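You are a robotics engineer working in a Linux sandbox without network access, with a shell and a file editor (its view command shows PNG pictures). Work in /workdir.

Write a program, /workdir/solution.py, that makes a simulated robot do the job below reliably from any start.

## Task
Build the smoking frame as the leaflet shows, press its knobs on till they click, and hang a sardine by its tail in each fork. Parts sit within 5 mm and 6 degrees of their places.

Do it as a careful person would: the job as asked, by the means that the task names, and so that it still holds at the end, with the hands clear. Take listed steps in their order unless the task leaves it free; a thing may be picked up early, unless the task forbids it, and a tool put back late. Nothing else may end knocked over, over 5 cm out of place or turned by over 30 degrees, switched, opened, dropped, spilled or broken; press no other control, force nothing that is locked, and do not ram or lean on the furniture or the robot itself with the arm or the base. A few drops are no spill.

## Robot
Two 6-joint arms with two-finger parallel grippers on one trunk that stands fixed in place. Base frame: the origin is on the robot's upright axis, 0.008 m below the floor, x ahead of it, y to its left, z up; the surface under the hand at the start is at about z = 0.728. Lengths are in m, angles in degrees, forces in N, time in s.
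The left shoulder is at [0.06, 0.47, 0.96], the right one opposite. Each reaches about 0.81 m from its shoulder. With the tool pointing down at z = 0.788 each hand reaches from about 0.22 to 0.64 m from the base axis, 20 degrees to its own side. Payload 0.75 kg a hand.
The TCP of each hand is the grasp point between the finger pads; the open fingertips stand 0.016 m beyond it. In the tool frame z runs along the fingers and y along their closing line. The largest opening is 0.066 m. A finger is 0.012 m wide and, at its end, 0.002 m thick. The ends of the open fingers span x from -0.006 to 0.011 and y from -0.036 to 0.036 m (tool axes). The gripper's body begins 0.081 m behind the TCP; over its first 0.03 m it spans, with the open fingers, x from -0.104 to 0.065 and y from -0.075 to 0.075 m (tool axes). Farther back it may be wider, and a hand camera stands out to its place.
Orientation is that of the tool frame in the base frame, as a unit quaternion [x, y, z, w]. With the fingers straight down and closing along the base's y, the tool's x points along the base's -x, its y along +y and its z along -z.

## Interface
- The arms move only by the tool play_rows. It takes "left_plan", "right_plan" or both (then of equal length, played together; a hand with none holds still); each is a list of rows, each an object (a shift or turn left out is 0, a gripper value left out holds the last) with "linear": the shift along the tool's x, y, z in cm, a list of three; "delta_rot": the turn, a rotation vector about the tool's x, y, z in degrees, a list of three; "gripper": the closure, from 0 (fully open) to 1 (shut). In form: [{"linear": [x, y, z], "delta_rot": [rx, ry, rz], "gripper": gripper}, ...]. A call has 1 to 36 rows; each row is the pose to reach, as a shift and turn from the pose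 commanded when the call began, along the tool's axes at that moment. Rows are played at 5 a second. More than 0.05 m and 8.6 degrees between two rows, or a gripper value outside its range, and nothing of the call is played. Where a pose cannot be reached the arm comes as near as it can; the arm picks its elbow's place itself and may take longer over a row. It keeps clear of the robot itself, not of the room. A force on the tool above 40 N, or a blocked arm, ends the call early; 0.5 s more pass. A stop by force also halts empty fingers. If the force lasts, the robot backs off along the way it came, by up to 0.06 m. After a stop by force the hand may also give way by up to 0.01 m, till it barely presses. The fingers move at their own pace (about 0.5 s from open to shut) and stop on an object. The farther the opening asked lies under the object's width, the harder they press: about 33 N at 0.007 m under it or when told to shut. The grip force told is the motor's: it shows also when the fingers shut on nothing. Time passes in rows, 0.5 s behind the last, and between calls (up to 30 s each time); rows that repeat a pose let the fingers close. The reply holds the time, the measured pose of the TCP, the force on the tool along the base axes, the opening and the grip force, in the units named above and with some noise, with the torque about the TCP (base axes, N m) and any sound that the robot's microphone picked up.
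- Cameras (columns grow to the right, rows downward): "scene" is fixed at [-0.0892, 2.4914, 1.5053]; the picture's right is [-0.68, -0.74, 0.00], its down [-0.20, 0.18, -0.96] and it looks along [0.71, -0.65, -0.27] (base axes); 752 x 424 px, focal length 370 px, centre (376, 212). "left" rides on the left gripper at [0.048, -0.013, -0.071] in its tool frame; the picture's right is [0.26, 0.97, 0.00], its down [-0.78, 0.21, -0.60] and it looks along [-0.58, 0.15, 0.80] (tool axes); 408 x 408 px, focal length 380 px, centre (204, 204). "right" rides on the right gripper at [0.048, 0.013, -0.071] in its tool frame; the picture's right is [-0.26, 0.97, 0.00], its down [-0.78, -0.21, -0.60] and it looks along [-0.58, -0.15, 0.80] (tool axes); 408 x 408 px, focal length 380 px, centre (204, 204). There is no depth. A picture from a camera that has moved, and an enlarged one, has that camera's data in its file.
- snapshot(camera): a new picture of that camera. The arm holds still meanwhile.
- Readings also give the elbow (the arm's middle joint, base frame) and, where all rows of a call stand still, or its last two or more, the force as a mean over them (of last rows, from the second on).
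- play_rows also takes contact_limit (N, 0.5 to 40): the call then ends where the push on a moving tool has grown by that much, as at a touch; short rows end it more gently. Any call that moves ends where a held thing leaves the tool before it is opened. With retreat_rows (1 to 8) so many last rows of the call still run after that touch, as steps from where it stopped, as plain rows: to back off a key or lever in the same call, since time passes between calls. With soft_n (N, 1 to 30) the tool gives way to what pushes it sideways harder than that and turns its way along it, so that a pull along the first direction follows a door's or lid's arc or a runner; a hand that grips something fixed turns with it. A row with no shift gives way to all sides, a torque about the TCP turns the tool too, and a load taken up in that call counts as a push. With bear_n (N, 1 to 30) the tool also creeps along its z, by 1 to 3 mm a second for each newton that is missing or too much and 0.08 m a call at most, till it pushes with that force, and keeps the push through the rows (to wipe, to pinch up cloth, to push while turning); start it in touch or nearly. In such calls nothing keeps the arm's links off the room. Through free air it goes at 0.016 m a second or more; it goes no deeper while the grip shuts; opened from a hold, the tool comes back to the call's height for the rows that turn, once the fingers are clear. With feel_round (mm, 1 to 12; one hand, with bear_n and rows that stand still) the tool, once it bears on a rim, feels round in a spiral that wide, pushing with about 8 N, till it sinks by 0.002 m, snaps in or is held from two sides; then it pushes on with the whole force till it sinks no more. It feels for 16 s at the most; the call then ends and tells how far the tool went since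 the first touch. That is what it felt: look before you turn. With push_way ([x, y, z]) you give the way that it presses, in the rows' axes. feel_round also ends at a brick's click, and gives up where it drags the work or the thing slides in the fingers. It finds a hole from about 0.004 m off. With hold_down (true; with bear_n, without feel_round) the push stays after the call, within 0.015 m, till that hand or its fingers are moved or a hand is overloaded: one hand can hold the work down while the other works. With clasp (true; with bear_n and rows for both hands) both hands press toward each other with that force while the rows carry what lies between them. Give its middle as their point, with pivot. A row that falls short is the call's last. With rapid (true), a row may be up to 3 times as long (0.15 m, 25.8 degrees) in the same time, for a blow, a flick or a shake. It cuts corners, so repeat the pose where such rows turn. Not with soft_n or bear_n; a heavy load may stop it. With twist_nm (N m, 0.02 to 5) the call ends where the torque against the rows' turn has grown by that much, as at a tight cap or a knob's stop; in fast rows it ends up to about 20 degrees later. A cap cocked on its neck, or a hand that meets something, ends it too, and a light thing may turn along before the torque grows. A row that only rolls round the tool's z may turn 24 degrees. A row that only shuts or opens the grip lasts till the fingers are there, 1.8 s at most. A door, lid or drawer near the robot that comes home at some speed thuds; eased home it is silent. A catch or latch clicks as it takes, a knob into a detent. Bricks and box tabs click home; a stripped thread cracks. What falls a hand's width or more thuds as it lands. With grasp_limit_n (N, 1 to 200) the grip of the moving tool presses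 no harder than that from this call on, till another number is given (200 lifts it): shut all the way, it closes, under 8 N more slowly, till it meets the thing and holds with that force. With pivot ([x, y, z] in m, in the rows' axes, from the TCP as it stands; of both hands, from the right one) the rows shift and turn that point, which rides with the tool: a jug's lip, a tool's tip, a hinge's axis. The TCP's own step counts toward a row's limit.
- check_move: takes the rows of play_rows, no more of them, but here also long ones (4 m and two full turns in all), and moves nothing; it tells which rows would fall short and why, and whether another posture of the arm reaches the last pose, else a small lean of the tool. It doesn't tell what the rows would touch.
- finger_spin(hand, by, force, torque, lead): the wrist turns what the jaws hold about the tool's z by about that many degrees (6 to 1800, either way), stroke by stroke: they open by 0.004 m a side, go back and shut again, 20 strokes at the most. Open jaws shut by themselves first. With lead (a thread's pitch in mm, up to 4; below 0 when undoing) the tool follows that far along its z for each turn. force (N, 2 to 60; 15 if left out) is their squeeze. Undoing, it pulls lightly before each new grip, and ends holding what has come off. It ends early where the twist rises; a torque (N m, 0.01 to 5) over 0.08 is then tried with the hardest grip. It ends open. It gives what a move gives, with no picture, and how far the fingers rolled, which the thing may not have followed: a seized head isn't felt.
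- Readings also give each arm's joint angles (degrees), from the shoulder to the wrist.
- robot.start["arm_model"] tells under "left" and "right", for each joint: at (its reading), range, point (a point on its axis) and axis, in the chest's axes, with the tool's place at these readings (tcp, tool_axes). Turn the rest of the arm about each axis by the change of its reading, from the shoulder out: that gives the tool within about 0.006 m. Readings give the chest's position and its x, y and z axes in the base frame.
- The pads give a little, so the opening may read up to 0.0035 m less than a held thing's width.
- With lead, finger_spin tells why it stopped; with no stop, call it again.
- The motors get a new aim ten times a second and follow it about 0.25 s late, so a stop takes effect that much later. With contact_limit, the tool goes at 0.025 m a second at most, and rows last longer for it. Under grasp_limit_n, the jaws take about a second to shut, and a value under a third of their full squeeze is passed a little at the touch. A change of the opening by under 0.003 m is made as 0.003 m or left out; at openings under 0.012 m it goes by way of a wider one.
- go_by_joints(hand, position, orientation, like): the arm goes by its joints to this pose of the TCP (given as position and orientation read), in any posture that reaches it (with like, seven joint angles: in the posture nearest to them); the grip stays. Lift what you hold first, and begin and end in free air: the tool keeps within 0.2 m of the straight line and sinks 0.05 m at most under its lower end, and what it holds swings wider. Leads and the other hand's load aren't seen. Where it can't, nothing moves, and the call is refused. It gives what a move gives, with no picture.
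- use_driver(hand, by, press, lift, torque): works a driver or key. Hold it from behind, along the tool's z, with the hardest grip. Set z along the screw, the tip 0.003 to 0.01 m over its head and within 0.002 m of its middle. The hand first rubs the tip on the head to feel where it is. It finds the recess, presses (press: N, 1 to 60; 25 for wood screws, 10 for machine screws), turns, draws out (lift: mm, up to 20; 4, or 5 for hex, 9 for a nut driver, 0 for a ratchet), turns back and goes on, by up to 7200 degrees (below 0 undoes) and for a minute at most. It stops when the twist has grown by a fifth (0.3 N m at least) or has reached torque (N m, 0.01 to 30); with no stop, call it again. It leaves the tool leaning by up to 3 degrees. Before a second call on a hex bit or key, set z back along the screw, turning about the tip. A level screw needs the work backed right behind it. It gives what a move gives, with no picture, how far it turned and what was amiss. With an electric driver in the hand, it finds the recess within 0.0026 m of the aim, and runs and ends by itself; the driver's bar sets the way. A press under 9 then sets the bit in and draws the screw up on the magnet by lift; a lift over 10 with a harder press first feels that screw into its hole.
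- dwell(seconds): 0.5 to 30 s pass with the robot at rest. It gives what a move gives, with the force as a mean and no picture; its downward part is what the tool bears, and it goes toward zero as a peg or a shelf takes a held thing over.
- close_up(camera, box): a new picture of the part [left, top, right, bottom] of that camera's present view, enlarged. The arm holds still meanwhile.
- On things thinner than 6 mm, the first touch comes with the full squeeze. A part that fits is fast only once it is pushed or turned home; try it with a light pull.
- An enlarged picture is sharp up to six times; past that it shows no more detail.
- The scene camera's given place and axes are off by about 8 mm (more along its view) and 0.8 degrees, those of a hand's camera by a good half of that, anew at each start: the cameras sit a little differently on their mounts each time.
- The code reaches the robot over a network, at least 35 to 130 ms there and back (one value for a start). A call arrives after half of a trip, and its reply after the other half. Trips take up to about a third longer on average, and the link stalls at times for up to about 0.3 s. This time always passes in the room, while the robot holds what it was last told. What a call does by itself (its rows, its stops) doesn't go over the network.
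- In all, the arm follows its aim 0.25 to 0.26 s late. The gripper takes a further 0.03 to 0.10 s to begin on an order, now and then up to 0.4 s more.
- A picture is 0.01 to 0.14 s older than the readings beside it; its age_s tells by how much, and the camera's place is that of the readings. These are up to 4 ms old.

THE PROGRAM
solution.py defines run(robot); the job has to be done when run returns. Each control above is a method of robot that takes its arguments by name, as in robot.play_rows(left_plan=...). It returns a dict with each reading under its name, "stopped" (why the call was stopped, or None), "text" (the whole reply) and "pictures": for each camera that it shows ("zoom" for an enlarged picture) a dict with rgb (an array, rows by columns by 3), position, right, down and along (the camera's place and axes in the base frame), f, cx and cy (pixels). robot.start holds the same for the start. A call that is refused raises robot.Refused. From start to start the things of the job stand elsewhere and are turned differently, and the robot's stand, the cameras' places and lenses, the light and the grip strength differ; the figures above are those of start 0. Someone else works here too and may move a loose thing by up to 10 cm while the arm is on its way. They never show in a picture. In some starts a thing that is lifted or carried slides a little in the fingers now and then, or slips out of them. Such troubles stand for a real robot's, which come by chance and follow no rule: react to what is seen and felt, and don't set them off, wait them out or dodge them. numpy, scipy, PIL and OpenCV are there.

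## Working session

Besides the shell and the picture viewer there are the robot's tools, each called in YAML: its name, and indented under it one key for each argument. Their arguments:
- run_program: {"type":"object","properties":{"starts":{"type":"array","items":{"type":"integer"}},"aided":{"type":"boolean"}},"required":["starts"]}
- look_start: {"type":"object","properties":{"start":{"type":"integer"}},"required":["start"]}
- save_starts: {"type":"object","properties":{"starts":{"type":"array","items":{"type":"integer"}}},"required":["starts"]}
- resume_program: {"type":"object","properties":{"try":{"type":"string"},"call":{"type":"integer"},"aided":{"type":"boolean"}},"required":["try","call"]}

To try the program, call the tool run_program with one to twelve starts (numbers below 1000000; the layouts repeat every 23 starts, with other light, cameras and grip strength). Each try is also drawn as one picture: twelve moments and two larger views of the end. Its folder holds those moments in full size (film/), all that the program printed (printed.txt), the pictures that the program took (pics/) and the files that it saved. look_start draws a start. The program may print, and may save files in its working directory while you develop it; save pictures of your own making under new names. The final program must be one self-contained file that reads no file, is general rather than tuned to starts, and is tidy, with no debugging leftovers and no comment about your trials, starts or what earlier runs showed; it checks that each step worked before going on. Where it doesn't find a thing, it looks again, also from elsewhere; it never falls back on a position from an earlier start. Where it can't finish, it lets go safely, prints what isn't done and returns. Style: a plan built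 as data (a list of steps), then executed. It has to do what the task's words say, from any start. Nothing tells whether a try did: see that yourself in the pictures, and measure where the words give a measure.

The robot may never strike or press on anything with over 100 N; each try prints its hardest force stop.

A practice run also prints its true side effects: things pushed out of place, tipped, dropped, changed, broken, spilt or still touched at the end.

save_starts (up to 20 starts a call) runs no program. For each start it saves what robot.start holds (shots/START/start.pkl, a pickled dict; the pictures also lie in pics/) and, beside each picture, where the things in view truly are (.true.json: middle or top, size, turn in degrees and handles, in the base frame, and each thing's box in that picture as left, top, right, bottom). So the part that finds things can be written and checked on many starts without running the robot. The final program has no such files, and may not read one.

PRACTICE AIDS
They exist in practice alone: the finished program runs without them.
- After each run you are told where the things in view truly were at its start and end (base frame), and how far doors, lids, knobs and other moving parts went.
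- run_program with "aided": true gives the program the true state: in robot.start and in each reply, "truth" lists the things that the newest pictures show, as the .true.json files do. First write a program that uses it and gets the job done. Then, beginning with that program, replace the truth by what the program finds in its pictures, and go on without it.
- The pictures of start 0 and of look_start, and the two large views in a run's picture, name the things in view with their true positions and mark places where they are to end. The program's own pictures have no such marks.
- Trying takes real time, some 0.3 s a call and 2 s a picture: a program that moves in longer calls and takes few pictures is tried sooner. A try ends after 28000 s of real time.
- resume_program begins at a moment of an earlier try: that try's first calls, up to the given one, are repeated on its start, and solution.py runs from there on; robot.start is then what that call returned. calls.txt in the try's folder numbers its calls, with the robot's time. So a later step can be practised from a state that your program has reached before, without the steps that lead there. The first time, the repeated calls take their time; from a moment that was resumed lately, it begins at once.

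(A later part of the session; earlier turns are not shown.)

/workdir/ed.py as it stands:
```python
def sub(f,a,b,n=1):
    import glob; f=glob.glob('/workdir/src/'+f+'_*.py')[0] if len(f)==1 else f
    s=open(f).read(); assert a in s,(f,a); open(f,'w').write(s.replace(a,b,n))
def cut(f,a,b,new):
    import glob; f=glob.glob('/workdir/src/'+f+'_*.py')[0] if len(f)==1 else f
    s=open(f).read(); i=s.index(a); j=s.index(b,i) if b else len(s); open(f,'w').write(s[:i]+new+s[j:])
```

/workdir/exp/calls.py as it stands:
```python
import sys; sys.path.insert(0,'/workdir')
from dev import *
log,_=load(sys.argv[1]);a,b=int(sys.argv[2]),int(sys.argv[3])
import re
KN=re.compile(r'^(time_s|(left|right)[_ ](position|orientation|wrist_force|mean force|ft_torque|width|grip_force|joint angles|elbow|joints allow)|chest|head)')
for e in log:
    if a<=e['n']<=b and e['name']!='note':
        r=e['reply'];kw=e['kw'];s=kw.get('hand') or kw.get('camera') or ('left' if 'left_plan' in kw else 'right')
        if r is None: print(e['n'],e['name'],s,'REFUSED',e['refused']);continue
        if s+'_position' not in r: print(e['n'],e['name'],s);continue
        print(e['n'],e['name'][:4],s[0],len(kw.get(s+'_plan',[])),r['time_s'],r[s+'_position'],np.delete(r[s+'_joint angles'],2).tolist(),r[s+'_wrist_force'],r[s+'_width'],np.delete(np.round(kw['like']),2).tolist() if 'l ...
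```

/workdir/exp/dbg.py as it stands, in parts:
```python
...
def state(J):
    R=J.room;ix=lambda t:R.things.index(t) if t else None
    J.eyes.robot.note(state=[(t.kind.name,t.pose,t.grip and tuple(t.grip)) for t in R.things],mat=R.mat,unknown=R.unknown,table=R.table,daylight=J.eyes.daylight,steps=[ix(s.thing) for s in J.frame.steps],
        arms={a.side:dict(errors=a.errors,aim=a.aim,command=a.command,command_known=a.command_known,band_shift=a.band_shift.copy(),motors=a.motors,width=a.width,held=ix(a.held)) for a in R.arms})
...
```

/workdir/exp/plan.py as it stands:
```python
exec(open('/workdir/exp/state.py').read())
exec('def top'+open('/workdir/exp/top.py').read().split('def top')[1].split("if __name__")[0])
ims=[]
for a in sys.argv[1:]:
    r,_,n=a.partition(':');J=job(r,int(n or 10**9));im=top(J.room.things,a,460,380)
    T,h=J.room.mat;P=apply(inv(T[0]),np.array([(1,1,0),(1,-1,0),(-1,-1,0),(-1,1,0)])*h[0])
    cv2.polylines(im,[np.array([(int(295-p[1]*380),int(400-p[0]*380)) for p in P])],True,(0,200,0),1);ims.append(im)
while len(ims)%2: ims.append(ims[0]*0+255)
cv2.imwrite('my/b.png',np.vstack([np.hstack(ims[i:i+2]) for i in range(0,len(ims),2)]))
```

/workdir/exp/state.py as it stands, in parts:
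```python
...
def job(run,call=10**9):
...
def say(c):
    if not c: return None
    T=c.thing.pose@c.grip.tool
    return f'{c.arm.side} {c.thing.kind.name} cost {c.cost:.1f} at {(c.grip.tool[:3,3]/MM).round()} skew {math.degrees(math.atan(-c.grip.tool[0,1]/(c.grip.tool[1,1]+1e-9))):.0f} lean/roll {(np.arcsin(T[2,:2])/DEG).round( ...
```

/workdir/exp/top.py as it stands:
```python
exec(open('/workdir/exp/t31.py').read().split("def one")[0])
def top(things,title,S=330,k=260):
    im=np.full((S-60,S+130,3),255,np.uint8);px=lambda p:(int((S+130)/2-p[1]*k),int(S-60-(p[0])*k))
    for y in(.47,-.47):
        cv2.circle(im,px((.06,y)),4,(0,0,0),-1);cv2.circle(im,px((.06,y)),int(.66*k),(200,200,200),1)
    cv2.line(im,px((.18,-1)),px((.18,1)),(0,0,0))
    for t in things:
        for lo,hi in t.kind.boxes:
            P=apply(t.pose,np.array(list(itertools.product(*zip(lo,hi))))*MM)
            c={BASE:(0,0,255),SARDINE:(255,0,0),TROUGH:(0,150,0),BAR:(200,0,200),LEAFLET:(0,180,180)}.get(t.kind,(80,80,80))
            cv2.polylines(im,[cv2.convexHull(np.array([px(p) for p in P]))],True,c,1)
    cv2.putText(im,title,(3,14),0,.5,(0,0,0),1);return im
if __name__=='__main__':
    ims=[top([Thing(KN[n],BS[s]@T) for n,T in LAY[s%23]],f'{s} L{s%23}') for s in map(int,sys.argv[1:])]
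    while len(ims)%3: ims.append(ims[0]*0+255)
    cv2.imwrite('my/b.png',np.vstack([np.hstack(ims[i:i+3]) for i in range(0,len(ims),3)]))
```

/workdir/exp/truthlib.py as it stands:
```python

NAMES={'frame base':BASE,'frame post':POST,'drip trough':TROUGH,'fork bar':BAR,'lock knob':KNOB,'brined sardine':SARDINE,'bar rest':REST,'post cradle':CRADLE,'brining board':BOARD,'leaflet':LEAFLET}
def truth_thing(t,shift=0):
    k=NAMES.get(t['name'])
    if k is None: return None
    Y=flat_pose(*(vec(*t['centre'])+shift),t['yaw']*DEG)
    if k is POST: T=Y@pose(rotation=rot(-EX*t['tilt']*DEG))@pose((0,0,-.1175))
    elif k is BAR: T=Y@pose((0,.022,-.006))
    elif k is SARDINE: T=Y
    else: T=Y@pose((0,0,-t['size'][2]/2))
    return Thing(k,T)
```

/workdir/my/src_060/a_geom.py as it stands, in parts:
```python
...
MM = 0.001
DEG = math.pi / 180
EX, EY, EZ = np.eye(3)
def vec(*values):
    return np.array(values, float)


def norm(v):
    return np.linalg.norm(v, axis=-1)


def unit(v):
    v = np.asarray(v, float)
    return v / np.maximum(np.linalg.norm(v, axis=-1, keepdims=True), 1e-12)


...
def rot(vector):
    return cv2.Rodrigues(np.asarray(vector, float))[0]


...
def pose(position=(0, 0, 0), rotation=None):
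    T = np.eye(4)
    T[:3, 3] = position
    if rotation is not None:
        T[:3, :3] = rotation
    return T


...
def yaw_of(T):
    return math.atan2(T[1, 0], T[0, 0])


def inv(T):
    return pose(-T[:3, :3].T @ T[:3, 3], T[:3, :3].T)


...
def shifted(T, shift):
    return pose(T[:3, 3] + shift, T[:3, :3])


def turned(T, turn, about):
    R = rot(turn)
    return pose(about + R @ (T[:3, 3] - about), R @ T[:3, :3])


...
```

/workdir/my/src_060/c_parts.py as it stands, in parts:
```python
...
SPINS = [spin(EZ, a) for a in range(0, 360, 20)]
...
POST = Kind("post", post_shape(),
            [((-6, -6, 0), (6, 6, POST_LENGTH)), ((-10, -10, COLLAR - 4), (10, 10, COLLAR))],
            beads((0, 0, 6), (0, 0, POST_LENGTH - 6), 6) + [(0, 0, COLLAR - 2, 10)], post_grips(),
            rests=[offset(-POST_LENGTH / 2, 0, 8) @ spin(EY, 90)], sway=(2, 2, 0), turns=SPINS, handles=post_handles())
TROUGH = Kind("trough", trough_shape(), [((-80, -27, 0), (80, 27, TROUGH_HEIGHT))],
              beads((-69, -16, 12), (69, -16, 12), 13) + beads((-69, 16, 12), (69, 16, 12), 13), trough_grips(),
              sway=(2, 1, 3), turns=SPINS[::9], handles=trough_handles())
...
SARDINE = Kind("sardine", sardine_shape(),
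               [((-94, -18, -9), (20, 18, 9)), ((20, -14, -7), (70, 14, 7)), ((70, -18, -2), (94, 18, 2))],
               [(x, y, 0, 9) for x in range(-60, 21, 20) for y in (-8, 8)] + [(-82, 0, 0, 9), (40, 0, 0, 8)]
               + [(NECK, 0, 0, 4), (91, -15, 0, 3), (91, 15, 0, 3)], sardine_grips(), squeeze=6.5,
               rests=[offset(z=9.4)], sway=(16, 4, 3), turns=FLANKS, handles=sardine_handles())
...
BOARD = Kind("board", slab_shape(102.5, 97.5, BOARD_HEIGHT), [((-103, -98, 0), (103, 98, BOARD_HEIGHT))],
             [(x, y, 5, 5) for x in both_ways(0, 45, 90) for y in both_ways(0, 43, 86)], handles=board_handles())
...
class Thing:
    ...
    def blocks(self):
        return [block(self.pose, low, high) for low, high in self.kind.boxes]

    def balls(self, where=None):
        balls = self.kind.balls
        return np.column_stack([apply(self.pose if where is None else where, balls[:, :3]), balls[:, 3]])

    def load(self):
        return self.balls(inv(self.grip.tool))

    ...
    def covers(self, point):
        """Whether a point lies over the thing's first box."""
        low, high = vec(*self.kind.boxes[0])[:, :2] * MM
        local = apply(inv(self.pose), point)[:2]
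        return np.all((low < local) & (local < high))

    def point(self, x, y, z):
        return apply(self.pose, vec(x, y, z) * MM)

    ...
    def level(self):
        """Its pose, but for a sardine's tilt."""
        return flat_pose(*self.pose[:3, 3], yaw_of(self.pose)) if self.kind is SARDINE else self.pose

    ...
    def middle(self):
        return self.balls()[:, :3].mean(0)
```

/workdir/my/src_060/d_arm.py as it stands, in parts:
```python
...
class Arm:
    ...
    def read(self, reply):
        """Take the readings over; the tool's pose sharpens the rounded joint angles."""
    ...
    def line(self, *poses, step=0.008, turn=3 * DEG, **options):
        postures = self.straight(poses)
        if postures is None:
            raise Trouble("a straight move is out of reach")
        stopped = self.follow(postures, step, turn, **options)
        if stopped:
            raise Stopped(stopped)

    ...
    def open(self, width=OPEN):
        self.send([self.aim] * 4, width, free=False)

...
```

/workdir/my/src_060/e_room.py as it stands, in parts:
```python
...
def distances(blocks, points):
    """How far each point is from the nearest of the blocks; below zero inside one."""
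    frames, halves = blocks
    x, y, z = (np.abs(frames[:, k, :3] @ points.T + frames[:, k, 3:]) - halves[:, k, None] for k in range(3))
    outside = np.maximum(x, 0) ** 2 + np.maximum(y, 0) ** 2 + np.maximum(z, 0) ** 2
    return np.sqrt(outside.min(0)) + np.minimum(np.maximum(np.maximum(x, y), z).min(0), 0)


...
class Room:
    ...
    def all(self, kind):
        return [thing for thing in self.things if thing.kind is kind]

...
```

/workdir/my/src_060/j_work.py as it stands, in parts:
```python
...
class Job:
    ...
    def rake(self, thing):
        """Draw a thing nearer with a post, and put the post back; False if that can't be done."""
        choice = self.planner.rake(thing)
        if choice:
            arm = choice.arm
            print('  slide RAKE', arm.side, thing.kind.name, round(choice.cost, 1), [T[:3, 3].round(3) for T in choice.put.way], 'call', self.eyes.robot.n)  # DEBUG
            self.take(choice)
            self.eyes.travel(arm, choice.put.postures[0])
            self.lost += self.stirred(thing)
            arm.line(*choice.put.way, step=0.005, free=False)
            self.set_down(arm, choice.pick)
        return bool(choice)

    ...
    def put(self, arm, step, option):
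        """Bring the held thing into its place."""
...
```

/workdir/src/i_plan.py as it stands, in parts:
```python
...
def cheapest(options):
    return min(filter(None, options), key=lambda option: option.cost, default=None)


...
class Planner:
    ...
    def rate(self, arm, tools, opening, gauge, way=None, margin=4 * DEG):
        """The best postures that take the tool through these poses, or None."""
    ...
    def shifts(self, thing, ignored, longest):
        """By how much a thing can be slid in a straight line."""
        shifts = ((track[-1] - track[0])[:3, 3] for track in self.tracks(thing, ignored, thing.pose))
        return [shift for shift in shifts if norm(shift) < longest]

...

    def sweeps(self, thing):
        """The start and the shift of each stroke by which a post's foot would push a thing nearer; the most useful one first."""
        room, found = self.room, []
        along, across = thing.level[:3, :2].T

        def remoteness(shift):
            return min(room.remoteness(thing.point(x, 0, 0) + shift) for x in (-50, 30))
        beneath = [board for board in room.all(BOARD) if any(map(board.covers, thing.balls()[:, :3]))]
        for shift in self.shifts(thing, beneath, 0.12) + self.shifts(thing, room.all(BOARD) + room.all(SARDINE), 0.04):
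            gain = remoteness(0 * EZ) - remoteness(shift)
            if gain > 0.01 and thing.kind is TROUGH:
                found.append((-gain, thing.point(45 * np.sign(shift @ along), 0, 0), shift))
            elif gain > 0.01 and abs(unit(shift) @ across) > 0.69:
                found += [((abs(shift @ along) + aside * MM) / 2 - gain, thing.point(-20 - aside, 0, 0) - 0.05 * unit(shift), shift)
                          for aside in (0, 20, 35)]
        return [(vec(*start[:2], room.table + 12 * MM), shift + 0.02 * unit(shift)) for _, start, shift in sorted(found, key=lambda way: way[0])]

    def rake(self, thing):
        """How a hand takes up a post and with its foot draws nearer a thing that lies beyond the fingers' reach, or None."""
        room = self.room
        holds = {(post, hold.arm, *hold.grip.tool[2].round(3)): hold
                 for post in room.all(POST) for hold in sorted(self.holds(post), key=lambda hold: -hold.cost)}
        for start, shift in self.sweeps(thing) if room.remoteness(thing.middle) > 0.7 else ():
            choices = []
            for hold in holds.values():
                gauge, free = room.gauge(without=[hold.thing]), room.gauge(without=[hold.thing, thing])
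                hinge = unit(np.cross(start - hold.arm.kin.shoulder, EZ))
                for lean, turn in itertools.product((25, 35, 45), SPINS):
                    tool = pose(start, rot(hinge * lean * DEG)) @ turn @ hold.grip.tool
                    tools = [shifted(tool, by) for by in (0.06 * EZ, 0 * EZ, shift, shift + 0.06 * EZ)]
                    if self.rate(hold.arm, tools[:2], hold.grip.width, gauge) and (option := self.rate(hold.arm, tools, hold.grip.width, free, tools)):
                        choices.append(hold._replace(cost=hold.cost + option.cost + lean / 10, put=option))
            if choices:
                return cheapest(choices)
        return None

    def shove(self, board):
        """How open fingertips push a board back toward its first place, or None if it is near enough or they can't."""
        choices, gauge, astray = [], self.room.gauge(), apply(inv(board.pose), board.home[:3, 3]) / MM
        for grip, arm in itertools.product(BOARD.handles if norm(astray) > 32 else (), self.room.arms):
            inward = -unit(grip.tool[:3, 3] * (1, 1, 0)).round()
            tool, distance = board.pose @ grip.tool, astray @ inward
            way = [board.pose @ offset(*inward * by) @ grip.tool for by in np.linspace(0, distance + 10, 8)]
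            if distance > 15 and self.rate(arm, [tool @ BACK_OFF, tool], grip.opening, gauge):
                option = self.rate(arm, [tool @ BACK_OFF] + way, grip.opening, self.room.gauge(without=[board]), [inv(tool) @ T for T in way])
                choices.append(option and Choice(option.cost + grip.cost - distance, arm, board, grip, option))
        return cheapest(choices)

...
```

```bash
cd /workdir && ls -d runs/*_start26 runs/*_start80 runs/*_start57; for f in runs/*_start26/out.txt runs/*_start80/out.txt runs/*_start57/out.txt; do echo $f $(grep -c RAKE $f) $(grep END $f); done; grep "RAKE\|slide\|slid" $(ls -d runs/*_start26 | tail -2 | head -1)/out.txt | cut -c1-200 | head; python3 exp/calls.py 064_start26 955 964 2>&1 | tail -14 | cut -c1-250
```

```text
runs/043_start26
runs/043_start57
runs/043_start80
runs/044_start26
runs/044_start57
runs/045_start26
runs/046_start57
runs/047_start26
runs/064_start26
runs/064_start57
runs/064_start80
runs/043_start26/out.txt 1 END 965 cpu 308
runs/044_start26/out.txt 8 END 1041 cpu 462
runs/045_start26/out.txt 0 END 16 cpu 36
runs/047_start26/out.txt 0 END 845 cpu 202
runs/064_start26/out.txt 17
runs/043_start80/out.txt 1 END 1043 cpu 336
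runs/064_start80/out.txt 1 END 1083 cpu 315
runs/043_start57/out.txt 2 END 414 cpu 156
runs/044_start57/out.txt 3 END 495 cpu 190
runs/046_start57/out.txt 0 END 619 cpu 157
runs/064_start57/out.txt 3 END 1209 cpu 337
  slide PUSH right sardine 5.5 [-24.  -9.  31.] [36. 66. 46.  4. 24. -5.] call 670
955 play l 3 2918.5 [0.3949, 0.7186, 0.7596] [-37.1, 32.1, 106.0, 1.6, 40.1, 43.0] [-0.8, 0.2, 0.9] 0.026  
956 play l 6 2920.5 [0.3946, 0.7187, 0.7596] [-37.1, 32.1, 106.0, 1.4, 40.1, 43.2] [-0.7, -1.2, -0.7] 0.0112  
957 play l 15 2924.1 [0.3929, 0.7184, 0.8425] [-37.2, 21.5, 104.2, 1.2, 52.6, 43.2] [0.5, 0.8, -5.2] 0.0112  
958 play l 18 2928.5 [0.4556, 0.8103, 0.8805] [-41.4, 20.2, 108.4, 8.5, 11.7, -15.7] [4.8, 2.6, -3.8] 0.0112  
959 go_b l 0 2929.5 [0.4625, 0.8242, 0.8927] [-41.4, 20.2, 111.1, 1.5, -0.5, -27.6] [3.5, 3.9, -4.1] 0.0112 [-42.0, 18.0, 111.0, 5.0, -1.0, -31.0] 
960 go_b l 0 2930.6 [0.4674, 0.8302, 0.9105] [-41.5, 19.6, 114.2, 0.4, -12.4, -44.9] [4.4, 2.9, -2.2] 0.0 [-42.0, 18.0, 114.0, 1.0, -13.0, -46.0] 
961 play l 21 2931.8 [0.467, 0.8318, 0.9153] [-41.6, 19.2, 114.2, 1.2, -12.6, -46.2] [-1.0, -0.9, 0.7] 0.0  ['heard: thud, thud', 'stopped in row 1 (left hand): the held thing left the tool; the commanded pose is now the measured one']
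962 play l 4 2933.4 [0.4666, 0.8322, 0.9152] [-41.6, 19.2, 114.2, 1.9, -12.6, -47.0] [-1.4, -0.8, 0.1] 0.026  
963 play l 12 2936.4 [0.4305, 0.8004, 0.958] [-41.5, 6.8, 123.9, 3.1, -11.5, -48.0] [2.8, 2.7, -2.3] 0.026  
964 go_b l 0 2937.7 [0.4386, 0.8041, 0.966] [-41.4, 6.7, 118.4, 1.9, -1.0, -30.9] [-3.9, -3.1, 0.5] 0.026 [-41.0, 6.0, 118.0, 5.0, -1.0, -34.0] 
```

```bash
cd /workdir && cat > exp/t103.py <<'E'
exec(open('/workdir/exp/state.py').read())
import re
run=sys.argv[1]
calls=[int(m) for m in re.findall(r'RAKE.* call (\d+)',open(f'runs/{run}/out.txt').read())]
log,pics=load(run)
for c in calls+[calls[-1]+60]:
    S=[e for e in log if e['name']=='note' and 'state' in e['kw'] and e['n']<=c]
    r=next((e['reply'] for e in log[::-1] if e['n']<=c and e['reply'] and e['reply'].get('truth') and e['reply'].get('pictures')),None)
    S=S[-1]['kw']
    T=max([T for n,T,g in S['state'] if n=='sardine'],key=lambda T:min(math.hypot(T[0,3]-.06,T[1,3]-y) for y in(.47,-.47)))
    print(c,T[:2,3].round(3),round(yaw_of(T)/DEG))
E
python3 exp/t103.py 064_start26 2>&1 | tail -22;  python3 exp/t103.py 063_start4022 2>&1 | tail; python3 exp/plan.py 064_start26:134 064_start26:300 064_start26:640 064_start26:948 2>&1 | tail -3
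```

```text
134 [0.77  0.024] -74
189 [0.769 0.027] -40
239 [0.756 0.015] -24
289 [0.776 0.052] -84
342 [0.777 0.054] -42
362 [0.777 0.054] -42
412 [0.759 0.029] -11
463 [0.769 0.043] -87
519 [0.766 0.046] -56
572 [0.747 0.039] -58
623 [0.737 0.038] -60
678 [0.715 0.033] -64
727 [0.693 0.029] -73
747 [0.693 0.029] -73
795 [0.674 0.029] -91
843 [0.675 0.029] -91
892 [0.658 0.026] -89
952 [ 0.629 -0.024] 106
0 [ 0.776 -0.036] 53
49 [ 0.769 -0.033] 15
105 [ 0.769 -0.044] 48
161 [ 0.738 -0.019] 9
217 [ 0.744 -0.067] 66
277 [ 0.702 -0.062] 36
```

```bash
cd /workdir && grep -n "    def line" -A42 src/d_arm.py; grep -n "    def send" -A28 src/d_arm.py
```

```text
279:    def line(self, *poses, step=0.008, turn=3 * DEG, **options):
280-        postures = self.straight(poses)
281-        if postures is None:
282-            raise Trouble("a straight move is out of reach")
283-        stopped = self.follow(postures, step, turn, **options)
284-        if stopped:
285-            raise Stopped(stopped)
286-
287-    def deviation(self, goal, point):
288-        """How far a point of the tool and the tool's turn are from a goal, and how the joints change that."""
289-        tool, J = self.tool, self.kin.jacobian(self.q)
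290-        J[:3] += np.cross(J[3:].T, tool[:3, :3] @ point).T
291-        return np.r_[apply(goal, point) - apply(tool, point), rotvec(goal[:3, :3] @ tool[:3, :3].T)], J
292-
293-    def settle(self, goal, slack=(1, 1, 2), twist_slack=(1, 1, 1), point=(0, 0, 0), frame=np.eye(3), tries=7):
294-        """Nudge single joints till the tool's point is at its goal within slack (mm, degrees)."""
295-        scale = 1 / np.r_[vec(*slack) * MM, vec(*twist_slack) * DEG]
296-        to_frame = np.kron(np.eye(2), frame.T) * scale[:, None]
297-        scatter = vec(0.06, 0.1, 0.14, 0.15, 0.17, 0.14) * DEG
298-        for attempt in range(tries + 1):
299-            miss, J = (to_frame @ part for part in self.deviation(goal, point))
300-            if np.abs(miss).max() <= 1 or attempt == tries:
301-                break
302-            choices = []
303-            for used in map(np.array, list(itertools.product((0, 1), repeat=6))[1:]):
304-                move = np.linalg.solve((J * used).T @ (J * used) + np.eye(6) / (4 * DEG) ** 2, (J * used).T @ miss)
305-                choices.append((np.sum((J @ move - miss) ** 2) + np.sum((J * scatter * used) ** 2), move))
306-            move = min(choices, key=lambda choice: choice[0])[1]
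307-            move = move / max(1, np.abs(move).max() / (2 * DEG))
308-            lead = np.where(np.abs(move) > 0.02 * DEG, np.sign(move), np.clip(self.lead(), -0.4, 0.4))
309-            stopped = self.send([self.aim_for(self.q + move, lead)] * 3)
310-            if stopped:
311-                raise Stopped(stopped)
312-        return np.abs(miss).max()
313-
314-    def press(self, goal, point, most):
315-        """Push down with a point of the tool, harder and harder but without straying from the goal.
316-
317-        Returns the force at which something clicked, or None.
318-        """
319-        aims, clicked = [self.aim], None
320-        self.hear("snap", "click")
321-        for force in range(3, most + 1, 3):
175:    def send(self, aims, grip=None, free=True, **options):
176-        """Play the motors' aims as rows, in free air or not; returns why they were stopped, if they were."""
177-        before, forward = self.motors, self.nominal.forward
178-        aims = [aim for a, b in zip([self.aim] + aims, aims)
179-                for aim in np.linspace(a, b, 2 + int(max(vec(*gap(forward(a), forward(b))) / (0.047, 8.2 * DEG))))[1:]]
180-        for first in range(0, len(aims), 36):
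181-            part = aims[first:first + 36]
182-            rows = []
183-            for aim in part:
184-                step = inv(self.command) @ forward(aim)
185-                rows.append({"linear": (step[:3, 3] * 100).tolist(), "delta_rot": (rotvec(step) / DEG).tolist()})
186-                if grip is not None:
187-                    rows[-1]["gripper"] = float(np.clip(1 - grip / self.OPEN, 0, 1))
188-            try:
189-                reply = self.call("play_rows", **{self.side + "_plan": rows}, **options)
190-            except self.robot.Refused as refusal:
191-                raise Trouble(f"a move was refused: {refusal}") from refusal
192-            self.read(reply)
193-            stopped = reply["stopped"] or ("out of reach" if "out of reach" in reply["text"] else None)
194-            self.track([self.aim] + part, stopped)
195-            if stopped:
196-                return stopped
197-        if free:
198-            self.feel_band(before, aims)
199-        return None
200-
201-    def track(self, aims, stopped):
202-        """Keep count of the commanded pose, from which the next rows are measured."""
203-        measured = self.nominal.forward(self.motors)
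```

View /workdir/my/b.png

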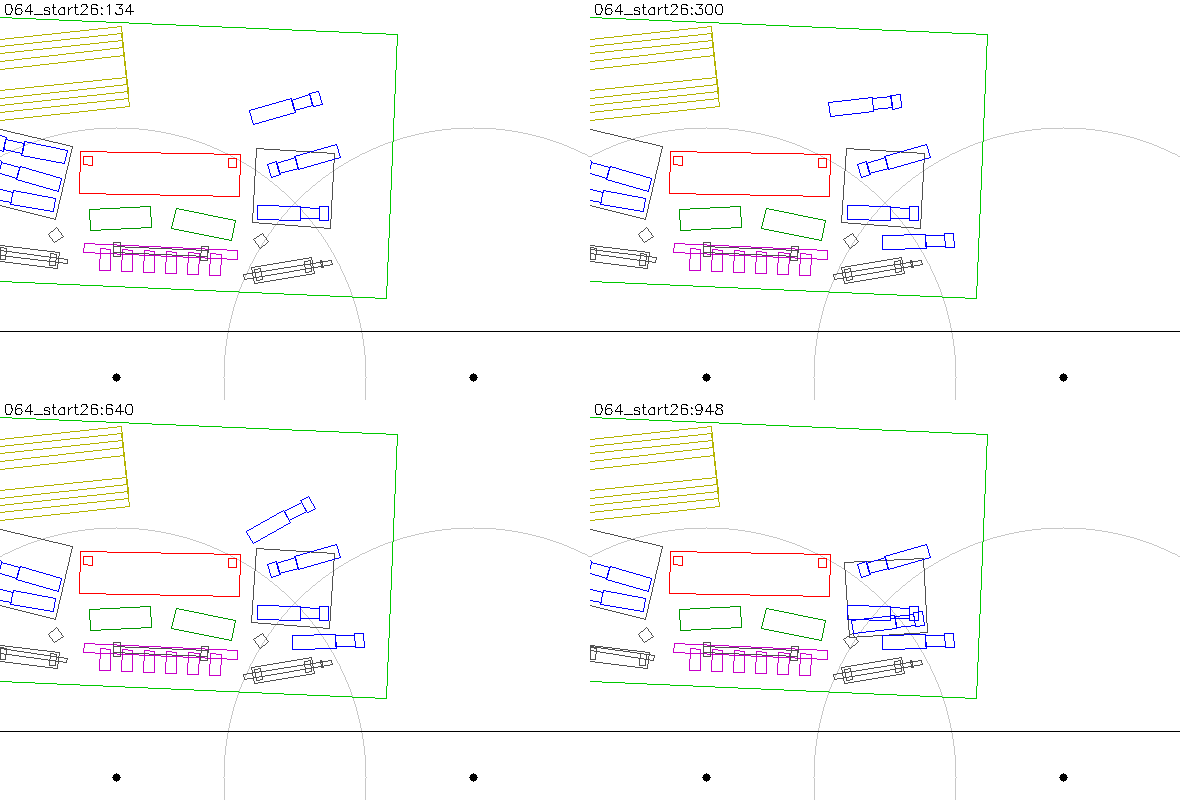

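```bash
cd /workdir && cat src/g_eyes.py
```

```text
class Eyes(Lookout):
    """Close looks at things that are known roughly."""

    def screens(self, arm, without=()):
        """The shapes, with their poses, that may hide something from this arm's camera."""
        other = self.room.other(arm)
        fingers = [(FINGERS[side], other.tool @ pose((0, side * other.width / 2, 0))) for side in FINGERS]
        things = [(t.kind.shape, t.pose) for t in self.room.things if t not in without and t.kind.shape.solids]
        return [(HAND, other.tool)] + fingers + things

    def stands(self, arm, subjects, spots, rises, used):
        """Two postures, other than the used ones, from which the camera sees the spots from ways well apart."""
        middles = np.array([spot.mean(0) for spot in spots])
        probes, owners = [], []
        for thing, spot in itertools.product(subjects, spots):
            points = apply(thing.pose, thing.kind.shape.outline(apply(inv(thing.pose), arm.kin.shoulder))[0])
            points = points[norm(points - spot.mean(0)) < 0.6 * norm(spot - spot.mean(0)).max()]
            if len(points):
                probes.append(self.rng.choice(points, 20))
                owners += [thing] * 20
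        probes, target, other = np.vstack(probes), middles.mean(0), self.room.other(arm)
        screens = [(shape, inv(T), np.array([T is not thing.pose for thing in owners])) for shape, T in self.screens(arm)]
        links = self.room.balls(other, other.q, other.width)[len(Room.GRIPPER):]

        def merit(camera):
            eye = camera[:3, 3]
            hidden = ~arm.lens.shows(apply(inv(camera), probes))
            hidden |= (cdist(np.linspace(eye, target, 20), links[:, :3]) < links[:, 3] + 0.01).any()
            for shape, T, foreign in screens:
                hidden |= shape.hides(apply(T, eye), apply(T, probes), MM) & foreign
            hidden = hidden.reshape(-1, 20).mean(1)
            framed = arm.lens.shows(apply(inv(camera), np.vstack(spots))).mean()
            rise = np.arcsin(unit(eye - middles)[:, 2]) / DEG
            astray = np.abs(rise - np.clip(rise, *rises)).max() / 15
            return 2 * framed - 3 * (hidden.mean() + hidden.max()) - 2 * norm(eye - middles).max() - astray

        far = max(0.55, norm(target - arm.kin.shoulder) - 0.3)
        postures = [arm.q] * int(arm.steady(arm.q)) + self.viewpoints(arm, target, (0.2, far), rises[1], rises[0], 120)
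        if not postures:
            raise Trouble(f"the {arm.side} arm has nowhere to look from")
        cameras, postures = np.array([arm.kin.forward(q) @ arm.mount() for q in postures]), np.array(postures)
        merits = np.array([merit(camera) for camera in cameras])
        for picture in used:
            merits -= 0.5 * np.exp(-(norm(cameras[:, :3, 3] - picture.camera[:3, 3]) / 0.08) ** 2)
        ways = unit(cameras[:, :3, 3] - middles[:, None])
        apart = np.sqrt(np.clip(1 - (ways @ ways.transpose(0, 2, 1)) ** 2, 0, 0.75)).min(0)
        first = merits - 0.25 * np.abs(postures - arm.q).max(1)
        pairs = first[:, None] + merits + 4 * apart - 0.25 * cdist(postures, postures, "chebyshev")
        return list(postures[list(np.unravel_index(pairs.argmax(), pairs.shape))])

    def photograph(self, arm, subjects, spots, rises, used=()):
        """A close picture of each spot from each of two new stands."""
        for attempt in range(3):
            pictures = []
            try:
                for q in self.stands(arm, subjects, spots, rises, used):
                    if np.abs(q - arm.q).max() > DEG:
                        self.travel(arm, q)
                    pictures += [arm.close_up(spot) for spot in spots]
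                return pictures
            except Trouble:
                if attempt == 2:
                    raise

    def measure(self, pictures, thing, frame, sigma, least=0.45, keep=False):
        """Fit a thing to pictures, within about sigma in a frame, and update its pose unless that is to be kept."""
        screens = self.screens(pictures[0].arm, thing.members)
        fit = Fit(thing.kind.shape, pictures, thing.pose, frame, sigma, screens)
        if fit.score < 0.6:
            wide = Fit(thing.kind.shape, pictures, thing.pose, frame, np.minimum(5 * vec(*sigma), 20), screens)
            fit = wide if wide.score > max(fit.score + 0.1, 0.45) else fit
        if fit.score < least:
            raise Lost(thing)
        if not keep:
            thing.pose = fit.pose
        return fit


class Finder(Eyes):
    """Finds things whose places are not known."""

    # How many there are of each kind, and how high above the table they are kept (mm).
    STOCK = {BOARD: (2, 0), BAR: (1, REST_HEIGHT), TROUGH: (2, 0), CRADLE: (2, 0), SARDINE: (6, 5), POST: (2, 10), KNOB: (2, 0)}
    BLACK = CRADLE, KNOB
    BEARS = {BOARD: SARDINE, CRADLE: POST}
    MAT = vec(600, 350)   # half its size
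    daylight = None       # how bright the mat shows

    def mark_out(self, pictures):
        """Find the mat and the leaflet's stand on it; whatever lies well beyond the mat is kept clear of."""
        room, chart = self.room, Chart((0.15, -1.1), (1.1, 1.1), 0.005)
        plain = chart.plain(pictures, room.table)
        green = ndimage.binary_opening(plain < -0.5, iterations=3)
        (x, y, yaw), = chart.patches(green.astype(np.float32), self.MAT * MM, 1)
        green &= chart.distances(bundle([block(flat_pose(x, y, 0, yaw), (*-self.MAT, -1), (*self.MAT, 1))]), 0) < 0.04
        centre, size, angle = cv2.minAreaRect(chart.xy[green].astype(np.float32))
        mat, half = flat_pose(*centre, room.table, angle * DEG), vec(*size) / 2 / MM
        room.mat = bundle([block(mat, (*-half, -999), (*half, 999))])
        (_, right), (far, left) = chart.xy[green].min(0) / MM - 100, chart.xy[green].max(0) / MM + 100
        room.unknown = room.unseen(left, 2000) + room.unseen(-2000, right) + room.unseen(right, left, far)
        plain[chart.distances(room.mat, room.table) > 0] = -1
        plain[chart.distances(bundle(room.all(BASE)[0].blocks()), room.table) < 0.01] = -1
        (x, y, yaw), = chart.patches(np.sign(plain - 0.8), vec(0.21, 0.095), 1)
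        room.things.append(Thing(LEAFLET, flat_pose(x, y, room.table, yaw)))
        self.daylight = np.median(np.concatenate([p.rgb.max(2)[greenness(p.smooth) > 0.99] for p in pictures]))

    def lightness(self, rgb):
        """0 on black things and 1 on those that are bright or coloured."""
        return np.clip(((rgb.max(-1) + np.ptp(rgb, axis=-1)) / self.daylight - 0.46) / 0.2, 0, 1)

    def is_black(self, thing, pictures):
        points = thing.balls()[:, :3]
        return sum((0.5 - self.lightness(p.sample(p.project(points)))) @ sharpness(p, p.camera, points) for p in pictures) > 0

    def cradled(self, where):
        """Whether a post in this pose lies along a cradle."""
        return any(all(cradle.covers(apply(where, z * MM * EZ)) for z in (80, 150)) for cradle in self.room.all(CRADLE))

    def guesses(self, kind, where):
        """Poses near this one in which a thing may lie, each with its sigma and what it lacks in likelihood; the likely ones first."""
        middle, table = Thing(kind, where).middle, self.room.table
        poses = [turned(where, EZ * turn, middle) for turn in ((0, math.pi) if kind in (POST, SARDINE) else (0,))]
        aboard = any(board.covers(middle) for board in self.room.all(BOARD))
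        ground = table + BOARD_HEIGHT * MM * aboard
        for T in poses:
            if kind is SARDINE and aboard:
                yield flat_pose(*T[:2, 3], ground + 9 * MM, yaw_of(T)), (4, 4, 0.5, 1, 0.5, 3), 0
            elif kind is POST and self.cradled(T):
                yield shifted(T, (table + 17.5 * MM - middle[2]) * EZ), (0.5, 4, 4, 2, 0.3, 0), -0.15
            else:
                yield T, (4, 4, 4) + kind.sway, -0.08 * (kind is CRADLE)
        for T in poses if kind is SARDINE else ():
            yield flat_pose(*T[:2, 3], ground + 17.5 * MM, yaw_of(T)) @ spin(EX, 90), (4, 1, 4, 5, 3, 1), 0.1

    def examine(self, kind, where, pictures, without):
        """The score of a thing near this pose in the pictures, and the thing."""
        views = sorted(pictures, key=lambda p: -sharpness(p, p.camera, apply(where, kind.balls[:, :3])).mean())[:5]
        screens = [(t.kind.shape, t.pose) for t in self.room.things if t.kind.shape.solids and t not in without]
        score, thing = -1, None
        for guess, sigma, handicap in self.guesses(kind, where):
            if handicap > 0 and not 0.25 < score < 0.72:
                break
            fit = Fit(kind.shape, views, guess, pose(Thing(kind, guess).middle, guess[:3, :3]), sigma, screens)
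            if fit.score - handicap > score:
                score, thing = fit.score - handicap, Thing(kind, fit.pose)
        return score * (kind is POST or self.is_black(thing, views) == (kind in self.BLACK)), thing

    def inspect(self, thing, without=()):
        """Measure a thing in close pictures; returns its score."""
        arm = min(self.arms, key=lambda arm: norm(arm.kin.shoulder - thing.middle) + bool(arm.held))
        self.park(self.room.other(arm))
        score, seen = self.examine(thing.kind, thing.pose, self.photograph(arm, [thing], [thing.extent()], (45, 90)), [thing, *without])
        print('     inspected', round(score, 2), seen.middle, ((seen.pose - thing.pose)[:3, 3] / MM).round(1), np.arcsin(seen.pose[2, :2]) / DEG)  # DEBUG
        if score > 0.42:
            thing.pose = seen.pose
        return score

    def search(self, kind, rests, chart, pictures, count, least, without=(), anywhere=False):
        """Up to so many things of a kind, not known yet, that rest so above the table and have the least score."""
        room = self.room
        rivals = [t for t in room.things if t not in without and (t.kind is kind or t.kind not in (BOARD, REST, self.BEARS.get(kind)))]
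        allowed = chart.distances(room.mat, room.table) < -0.012
        if not anywhere:
            allowed &= chart.distances(bundle(b for t in rivals for b in t.blocks()), room.table + 0.007) > 0.012
        ground = self.lightness if kind in self.BLACK else greenness
        guesses = [where for rest in rests for where in chart.matches(pictures, ground, kind, shifted(rest, room.table * EZ), allowed, count + 2)]
        if kind is POST:
            guesses += [cradle.pose @ offset(x, 0, 10) @ POST.rests[0] for cradle in room.all(CRADLE) for x in both_ways(12.5)]
        found, spare_looks = [], 2
        for score, thing in sorted((self.examine(kind, where, pictures, without) for where in guesses), key=lambda pair: -pair[0]):
            inside = np.mean(distances(bundle(b for t in rivals + found for b in t.blocks()), thing.balls()[:, :3]) < 0)
            if score > 0.35: print('   ', kind.name, round(score, 2), round(inside, 2), thing.middle)  # DEBUG
            if score > 0.25 and inside < 0.2 and len(found) < count and spare_looks:
                if score < 0.55:
                    with contextlib.suppress(Trouble):
                        score = self.inspect(thing, without)
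                if score > least:
                    found.append(thing)
                else:
                    spare_looks -= 1
        return found

    def take_stock(self, chart, pictures, least):
        """Add the things that the pictures show; True if none is missing."""
        room = self.room
        for kind, (count, height) in self.STOCK.items():
            if len(room.all(kind)) < count:
                room.things += self.search(kind, [offset(z=height) @ kind.rests[0]], chart, pictures, count - len(room.all(kind)), least)
        for bar in room.all(BAR)[len(room.all(REST)):]:
            room.things.append(Thing(REST, flat_pose(*bar.pose[:2, 3], room.table, yaw_of(bar.pose))))
        return all(len(room.all(kind)) == count for kind, (count, _) in self.STOCK.items())

    def complete(self, pictures=()):
        """Find all that is still unknown on the table, with new looks for what is missing."""
        room, pictures = self.room, list(pictures)
        middle = room.all(BASE)[0].pose[1, 3]
        low, high = (0.16, middle - 0.68), (0.88, middle + 0.68)
        for least in (0.5, 0.46, 0.42):
            pictures += self.sweep(Chart(low, high, 0.03).points(room.table).reshape(-1, 3), 18)
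            if room.mat is None:
                self.mark_out(pictures)
            if self.take_stock(Chart(low, high, 0.003), pictures, least):
                break

    def survey(self):
        """Calibrate the arms and find everything; returns the frame's base."""
        base = Thing(BASE, self.calibrate())
        self.room.things.append(base)
        self.complete(self.album[2:])
        self.album.clear()
        return base

    def relocate(self, thing):
        """Look for a thing round where it was last, farther and farther out."""
        room, kind = self.room, thing.kind
        rests = [offset(z=height) @ rest for height in sorted({0, self.STOCK.get(kind, (1, 0))[1]}) for rest in kind.rests]
        reach = np.ptp(thing.extent(0), axis=0).max() / 2
        for radius, views, least in ((0.11, 5, 0.52), (0.25, 9, 0.48), (1.2, 20, 0.44)):
            low = np.maximum(thing.middle[:2] - radius - reach, (0.15, -0.9))
            high = np.minimum(thing.middle[:2] + radius + reach, (1.0, 1.0))
            points = Chart(low, high, 0.03).points(room.table).reshape(-1, 3)
            pictures = self.sweep(points[(distances(room.mat, points) < 0) & (cdist(points[:, :2], thing.balls()[:, :2]).min(1) < radius)], views)
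            found = self.search(kind, rests, Chart(low, high, 0.003), pictures, 1, least, thing.members, anywhere=radius < 1)
            if found:
                thing.pose = found[0].pose
                return
        raise Missing(f"the {kind.name} is nowhere to be seen")
```

```bash
cd /workdir && grep -n "def covers" -A5 src/c_parts.py; grep -n "def turned" -A4 src/a_geom.py; grep -n "def yaw_of" -A3 src/a_geom.py; python3 - <<'E'
from ed import *
cut('i','    def sweeps(self, thing):','    def shove(self, board):','''    def sweeps(self, thing):
        """The ways on which a post's foot would push a thing nearer; the most useful one first.

        A sardine would spin off a straight way, so the foot rubs to and fro along its flank as it advances.
        """
        room, along, across = self.room, *thing.level[:3, :2].T
        beneath = [board for board in room.all(BOARD) if any(map(board.covers, thing.balls()[:, :3]))]
        light = room.all(BOARD) + room.all(SARDINE)
        for shift in sorted(self.shifts(thing, beneath, 0.14) + self.shifts(thing, light, 0.04), key=lambda by: room.remoteness(thing.middle + by)):
            if room.remoteness(thing.middle) < max(room.remoteness(thing.middle + shift) + 0.01, 0.7):
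                return
            ahead, aside = unit(shift), np.cross(EZ, unit(shift))
            if thing.kind is TROUGH:
                yield thing.point(45 * np.sign(ahead @ along), 0, 0) + vec(0 * EZ, shift + 0.02 * ahead)
                continue
            aside *= -math.copysign(1, (ahead @ across) * (aside @ across))
            for behind in (0.05, 0.035):
                wide = min(max(0.045 - behind * abs(ahead @ across), 0) / max(abs(aside @ across), 0.1), 0.06)
                advances = np.arange(-behind, norm(shift) - 0.02, 7 * MM)
                way = thing.point(-20, 0, 0) + vec(wide * aside - behind * ahead, *(by * ahead - (-1) ** k * 0.03 * aside for k, by in enumerate(advances)))
                if distances(room.blocks(light), way).min() > 0.02:
                    yield way

    def rake(self, thing):
        """How a hand takes up a post and with its foot draws nearer a thing that lies beyond the fingers' reach, or None."""
        room = self.room
        holds = {(post, hold.arm, *hold.grip.tool[2].round(3)): hold
                 for post in room.all(POST) for hold in sorted(self.holds(post), key=lambda hold: -hold.cost)}
        for way in self.sweeps(thing):
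            way[:, 2], choices = room.table + 12 * MM, []
            way = np.vstack([way[0] + 0.06 * EZ, way, way[-1] + 0.06 * EZ])
            for hold in holds.values():
                gauge, free = room.gauge(without=[hold.thing]), room.gauge(without=[hold.thing, thing])
                hinge = unit(np.cross(way[1] - hold.arm.kin.shoulder, EZ))
                for lean, turn in itertools.product((25, 35, 45), SPINS):
                    tool = pose(rotation=rot(hinge * lean * DEG)) @ turn @ hold.grip.tool
                    if self.rate(hold.arm, [shifted(tool, to) for to in way[:2]], hold.grip.width, gauge):
                        tools = [shifted(tool, to) for to in way]
                        if option := self.rate(hold.arm, tools, hold.grip.width, free, tools):
                            choices.append(hold._replace(cost=hold.cost + option.cost + lean / 10, put=option))
            if choices:
                return cheapest(choices)
        return None

''')
sub('g','''            if found:
                thing.pose = found[0].pose
''','''            if found:
                turn = math.remainder(yaw_of(found[0].pose) - yaw_of(thing.pose), math.pi / 2)
                for rider in room.all(SARDINE) if kind is BOARD else ():
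                    if thing.covers(rider.middle) and rider.middle[2] < room.table + room.CLUTTER:
                        rider.pose = shifted(turned(rider.pose, turn * EZ, thing.middle), found[0].middle - thing.middle)
                thing.pose = found[0].pose
''')
sub('j','''            arm.line(*choice.put.way, step=0.005, free=False)
''','''            arm.line(*choice.put.way, step=0.005, free=False)
            thing.pose = shifted(thing.pose, (choice.put.way[-1] - choice.put.way[0])[:3, 3] / 2)
''')
E
cat > exp/t100.py <<'E'
exec(open('/workdir/exp/state.py').read())
for run,c in (('060_start4022',124),('064_start26',134),('064_start80',130),('064_start57',140)):
    J=job(run,c);P=J.planner;R=room=J.room
    for a in R.arms: a.held=None
    thing=max(R.all(SARDINE)+R.all(TROUGH),key=lambda t:R.remoteness(t.middle))
    t0=time.time();c=P.rake(thing);print(run,thing.middle.round(3),say(c),time.time()-t0)
    if c: print(np.array([ (T@inv(c.grip.tool))[:2,3].round(3) for T in c.put.way[1:-1]]).T)
E
python3 exp/t100.py 2>&1 | tail -40; grep -m2 "try 0.5\|RAKE" runs/064_start80/out.txt runs/064_start57/out.txt | cut -c1-150
```

```text
300:    def covers(self, point):
301-        """Whether a point lies over the thing's first box."""
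302-        low, high = vec(*self.kind.boxes[0])[:, :2] * MM
303-        local = apply(inv(self.pose), point)[:2]
304-        return np.all((low < local) & (local < high))
305-
87:def turned(T, turn, about):
88-    R = rot(turn)
89-    return pose(about + R @ (T[:3, 3] - about), R @ T[:3, :3])
90-
91-
71:def yaw_of(T):
72-    return math.atan2(T[1, 0], T[0, 0])
73-
74-
060_start4022 [ 0.776 -0.035  0.736] None 48.73210167884827
064_start26 [0.77  0.024 0.738] None 49.68066191673279
064_start80 [0.739 0.054 0.739] left post cost 10.9 at [ -5.   0. 153.] skew -0 lean/roll [42. -0.] q [-63.  47.  91.  23.  80.  22.] 1.923999309539795
[[0.778 0.752 0.8   0.745 0.793 0.738 0.786 0.731 0.779 0.724 0.772 0.717 0.765 0.71  0.758 0.703 0.751 0.696 0.744]
 [0.026 0.011 0.047 0.023 0.059 0.035 0.071 0.047 0.083 0.059 0.095 0.071 0.107 0.084 0.12  0.096 0.132 0.108 0.144]]
064_start57 [ 0.774 -0.042  0.733] right post cost 5.2 at [ -7.   0. 152.] skew -0 lean/roll [30.  0.] q [  0.  26. 134.  78.  28.  41.] 1.898921251296997
[[ 0.769  0.714]
 [-0.086 -0.182]]
runs/064_start80/out.txt:the clearing of the posts' surroundings try 0.5 call 117
runs/064_start80/out.txt:  slide RAKE left sardine 8.3 [array([0.7  , 0.075, 0.921]), array([0.7  , 0.075, 0.861]), array([0.645, 0.17 , 0.861]), arra
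runs/064_start57/out.txt:the clearing of the posts' surroundings try 0.5 call 121
runs/064_start57/out.txt:  slide RAKE right trough 5.2 [array([ 0.706, -0.119,  0.93 ]), array([ 0.706, -0.119,  0.87 ]), array([ 0.651, -0.214,  0.87
```

```bash
cd /workdir && grep -n "def post_shape" -A10 src/c_parts.py; grep -n "def post_handles" -A6 src/c_parts.py; grep -n "def solutions" -A30 src/a_geom.py; grep -n "def check_hold" -B8 -A6 src/d_arm.py; python3 - <<'E'
import json
for t in json.load(open('shots/4022/pics/000_scene.true.json')):
    if 'post' in t['name']: print(t)
E
```

```text
41:def post_shape():
42-    """Origin under the foot; z runs up to the pin."""
43-    s = Shape()
44-    s.turned([(4.9, 0), (6, 1.7), (6, COLLAR - 4), (10, COLLAR - 4), (10, COLLAR), (4, COLLAR),
45-              (4, POST_LENGTH - 4.4), (1.6, POST_LENGTH)], rings=(0, 3, 4, 7))
46-    return s
47-
48-
49-def knob_shape():
50-    """Origin under the hole; z runs up to the head."""
51-    s = Shape(dark=True)
182:def post_handles():
183-    """Just above the socket."""
184-    return [grip for T in SPINS for grip in grips((0, 0, 50), -T[:3, 0], T[:3, 1], 12, 7, (-30, -42), room=8)]
185-
186-
187-def trough_handles():
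188-    """Across an end, or by an end's wall."""
168:    def solutions(self, T, margin=4 * DEG):
169-        """The postures that reach the pose with this margin to every joint's end."""
170-        w = (T[:3, 3] - T[:3, 2] * self.hand - self.shoulder) @ self.stand
171-        out = math.sqrt(max(w[0] ** 2 + w[1] ** 2 - self.aside ** 2, 0))
172-        bend = (out ** 2 + w[2] ** 2 - self.upper ** 2 - self.fore ** 2) / (2 * self.upper * self.fore)
173-        if abs(bend) > math.cos(10 * DEG + 2 * margin):
174-            return []
175-        bend = math.acos(bend)
176-        waist = math.atan2(w[1], w[0]) - math.atan2(self.aside, out)
177-        lean = math.atan2(out, w[2]) - math.atan2(self.fore * math.sin(bend), self.upper + self.fore * math.cos(bend))
178-        R = (self.stand @ rot(EZ * waist) @ rot(EY * (lean + bend))).T @ T[:3, :3]
179-        found = []
180-        for flip in (1, -1):
181-            q = vec(self.sign * waist, lean - self.crank, bend + self.crank,
182-                    self.sign * math.atan2(flip * R[1, 2], flip * R[0, 2]),
183-                    flip * math.acos(min(1.0, max(-1.0, R[2, 2]))),
184-                    self.sign * math.atan2(flip * R[2, 1], -flip * R[2, 0]))
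185-            if self.slack(q) >= margin:
186-                found.append(q)
187-        return found
188-
189-    def nearest(self, T, like, margin=4 * DEG):
190-        return min(self.solutions(T, margin), key=lambda q: np.abs(q - like).sum(), default=None)
191-
192-    def within_reach(self, T):
193-        """The pose, brought nearer to the shoulder by a few millimetres if it has to be."""
194-        poses = [shifted(T, k * MM * unit((self.shoulder - T[:3, 3]) * (1, 1, 0))) for k in range(7)]
195-        return next((T for T in poses if self.solutions(T, 0)), T)
196-
197-    def slack(self, q):
198-        return min((q - self.limits[:, 0]).min(), (self.limits[:, 1] - q).min())
365-        way, self.way_out = self.way_out, []
366-        if way:
367-            self.command_known = False
368-            self.line(*way, free=False)
369-
370-    def holds(self):
371-        return 0.5 * self.held.grip.width - MM < self.width < self.held.grip.width + 3 * MM
372-
373:    def check_hold(self):
374-        if not self.holds():
375-            raise Trouble(f"the {self.held.kind.name} is not in the {self.side} hand")
376-
377-    def open(self, width=OPEN):
378-        self.send([self.aim] * 4, width, free=False)
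379-Traceback (most recent call last):
  File "<stdin>", line 3, in <module>
TypeError: string indices must be integers, not 'str'
```

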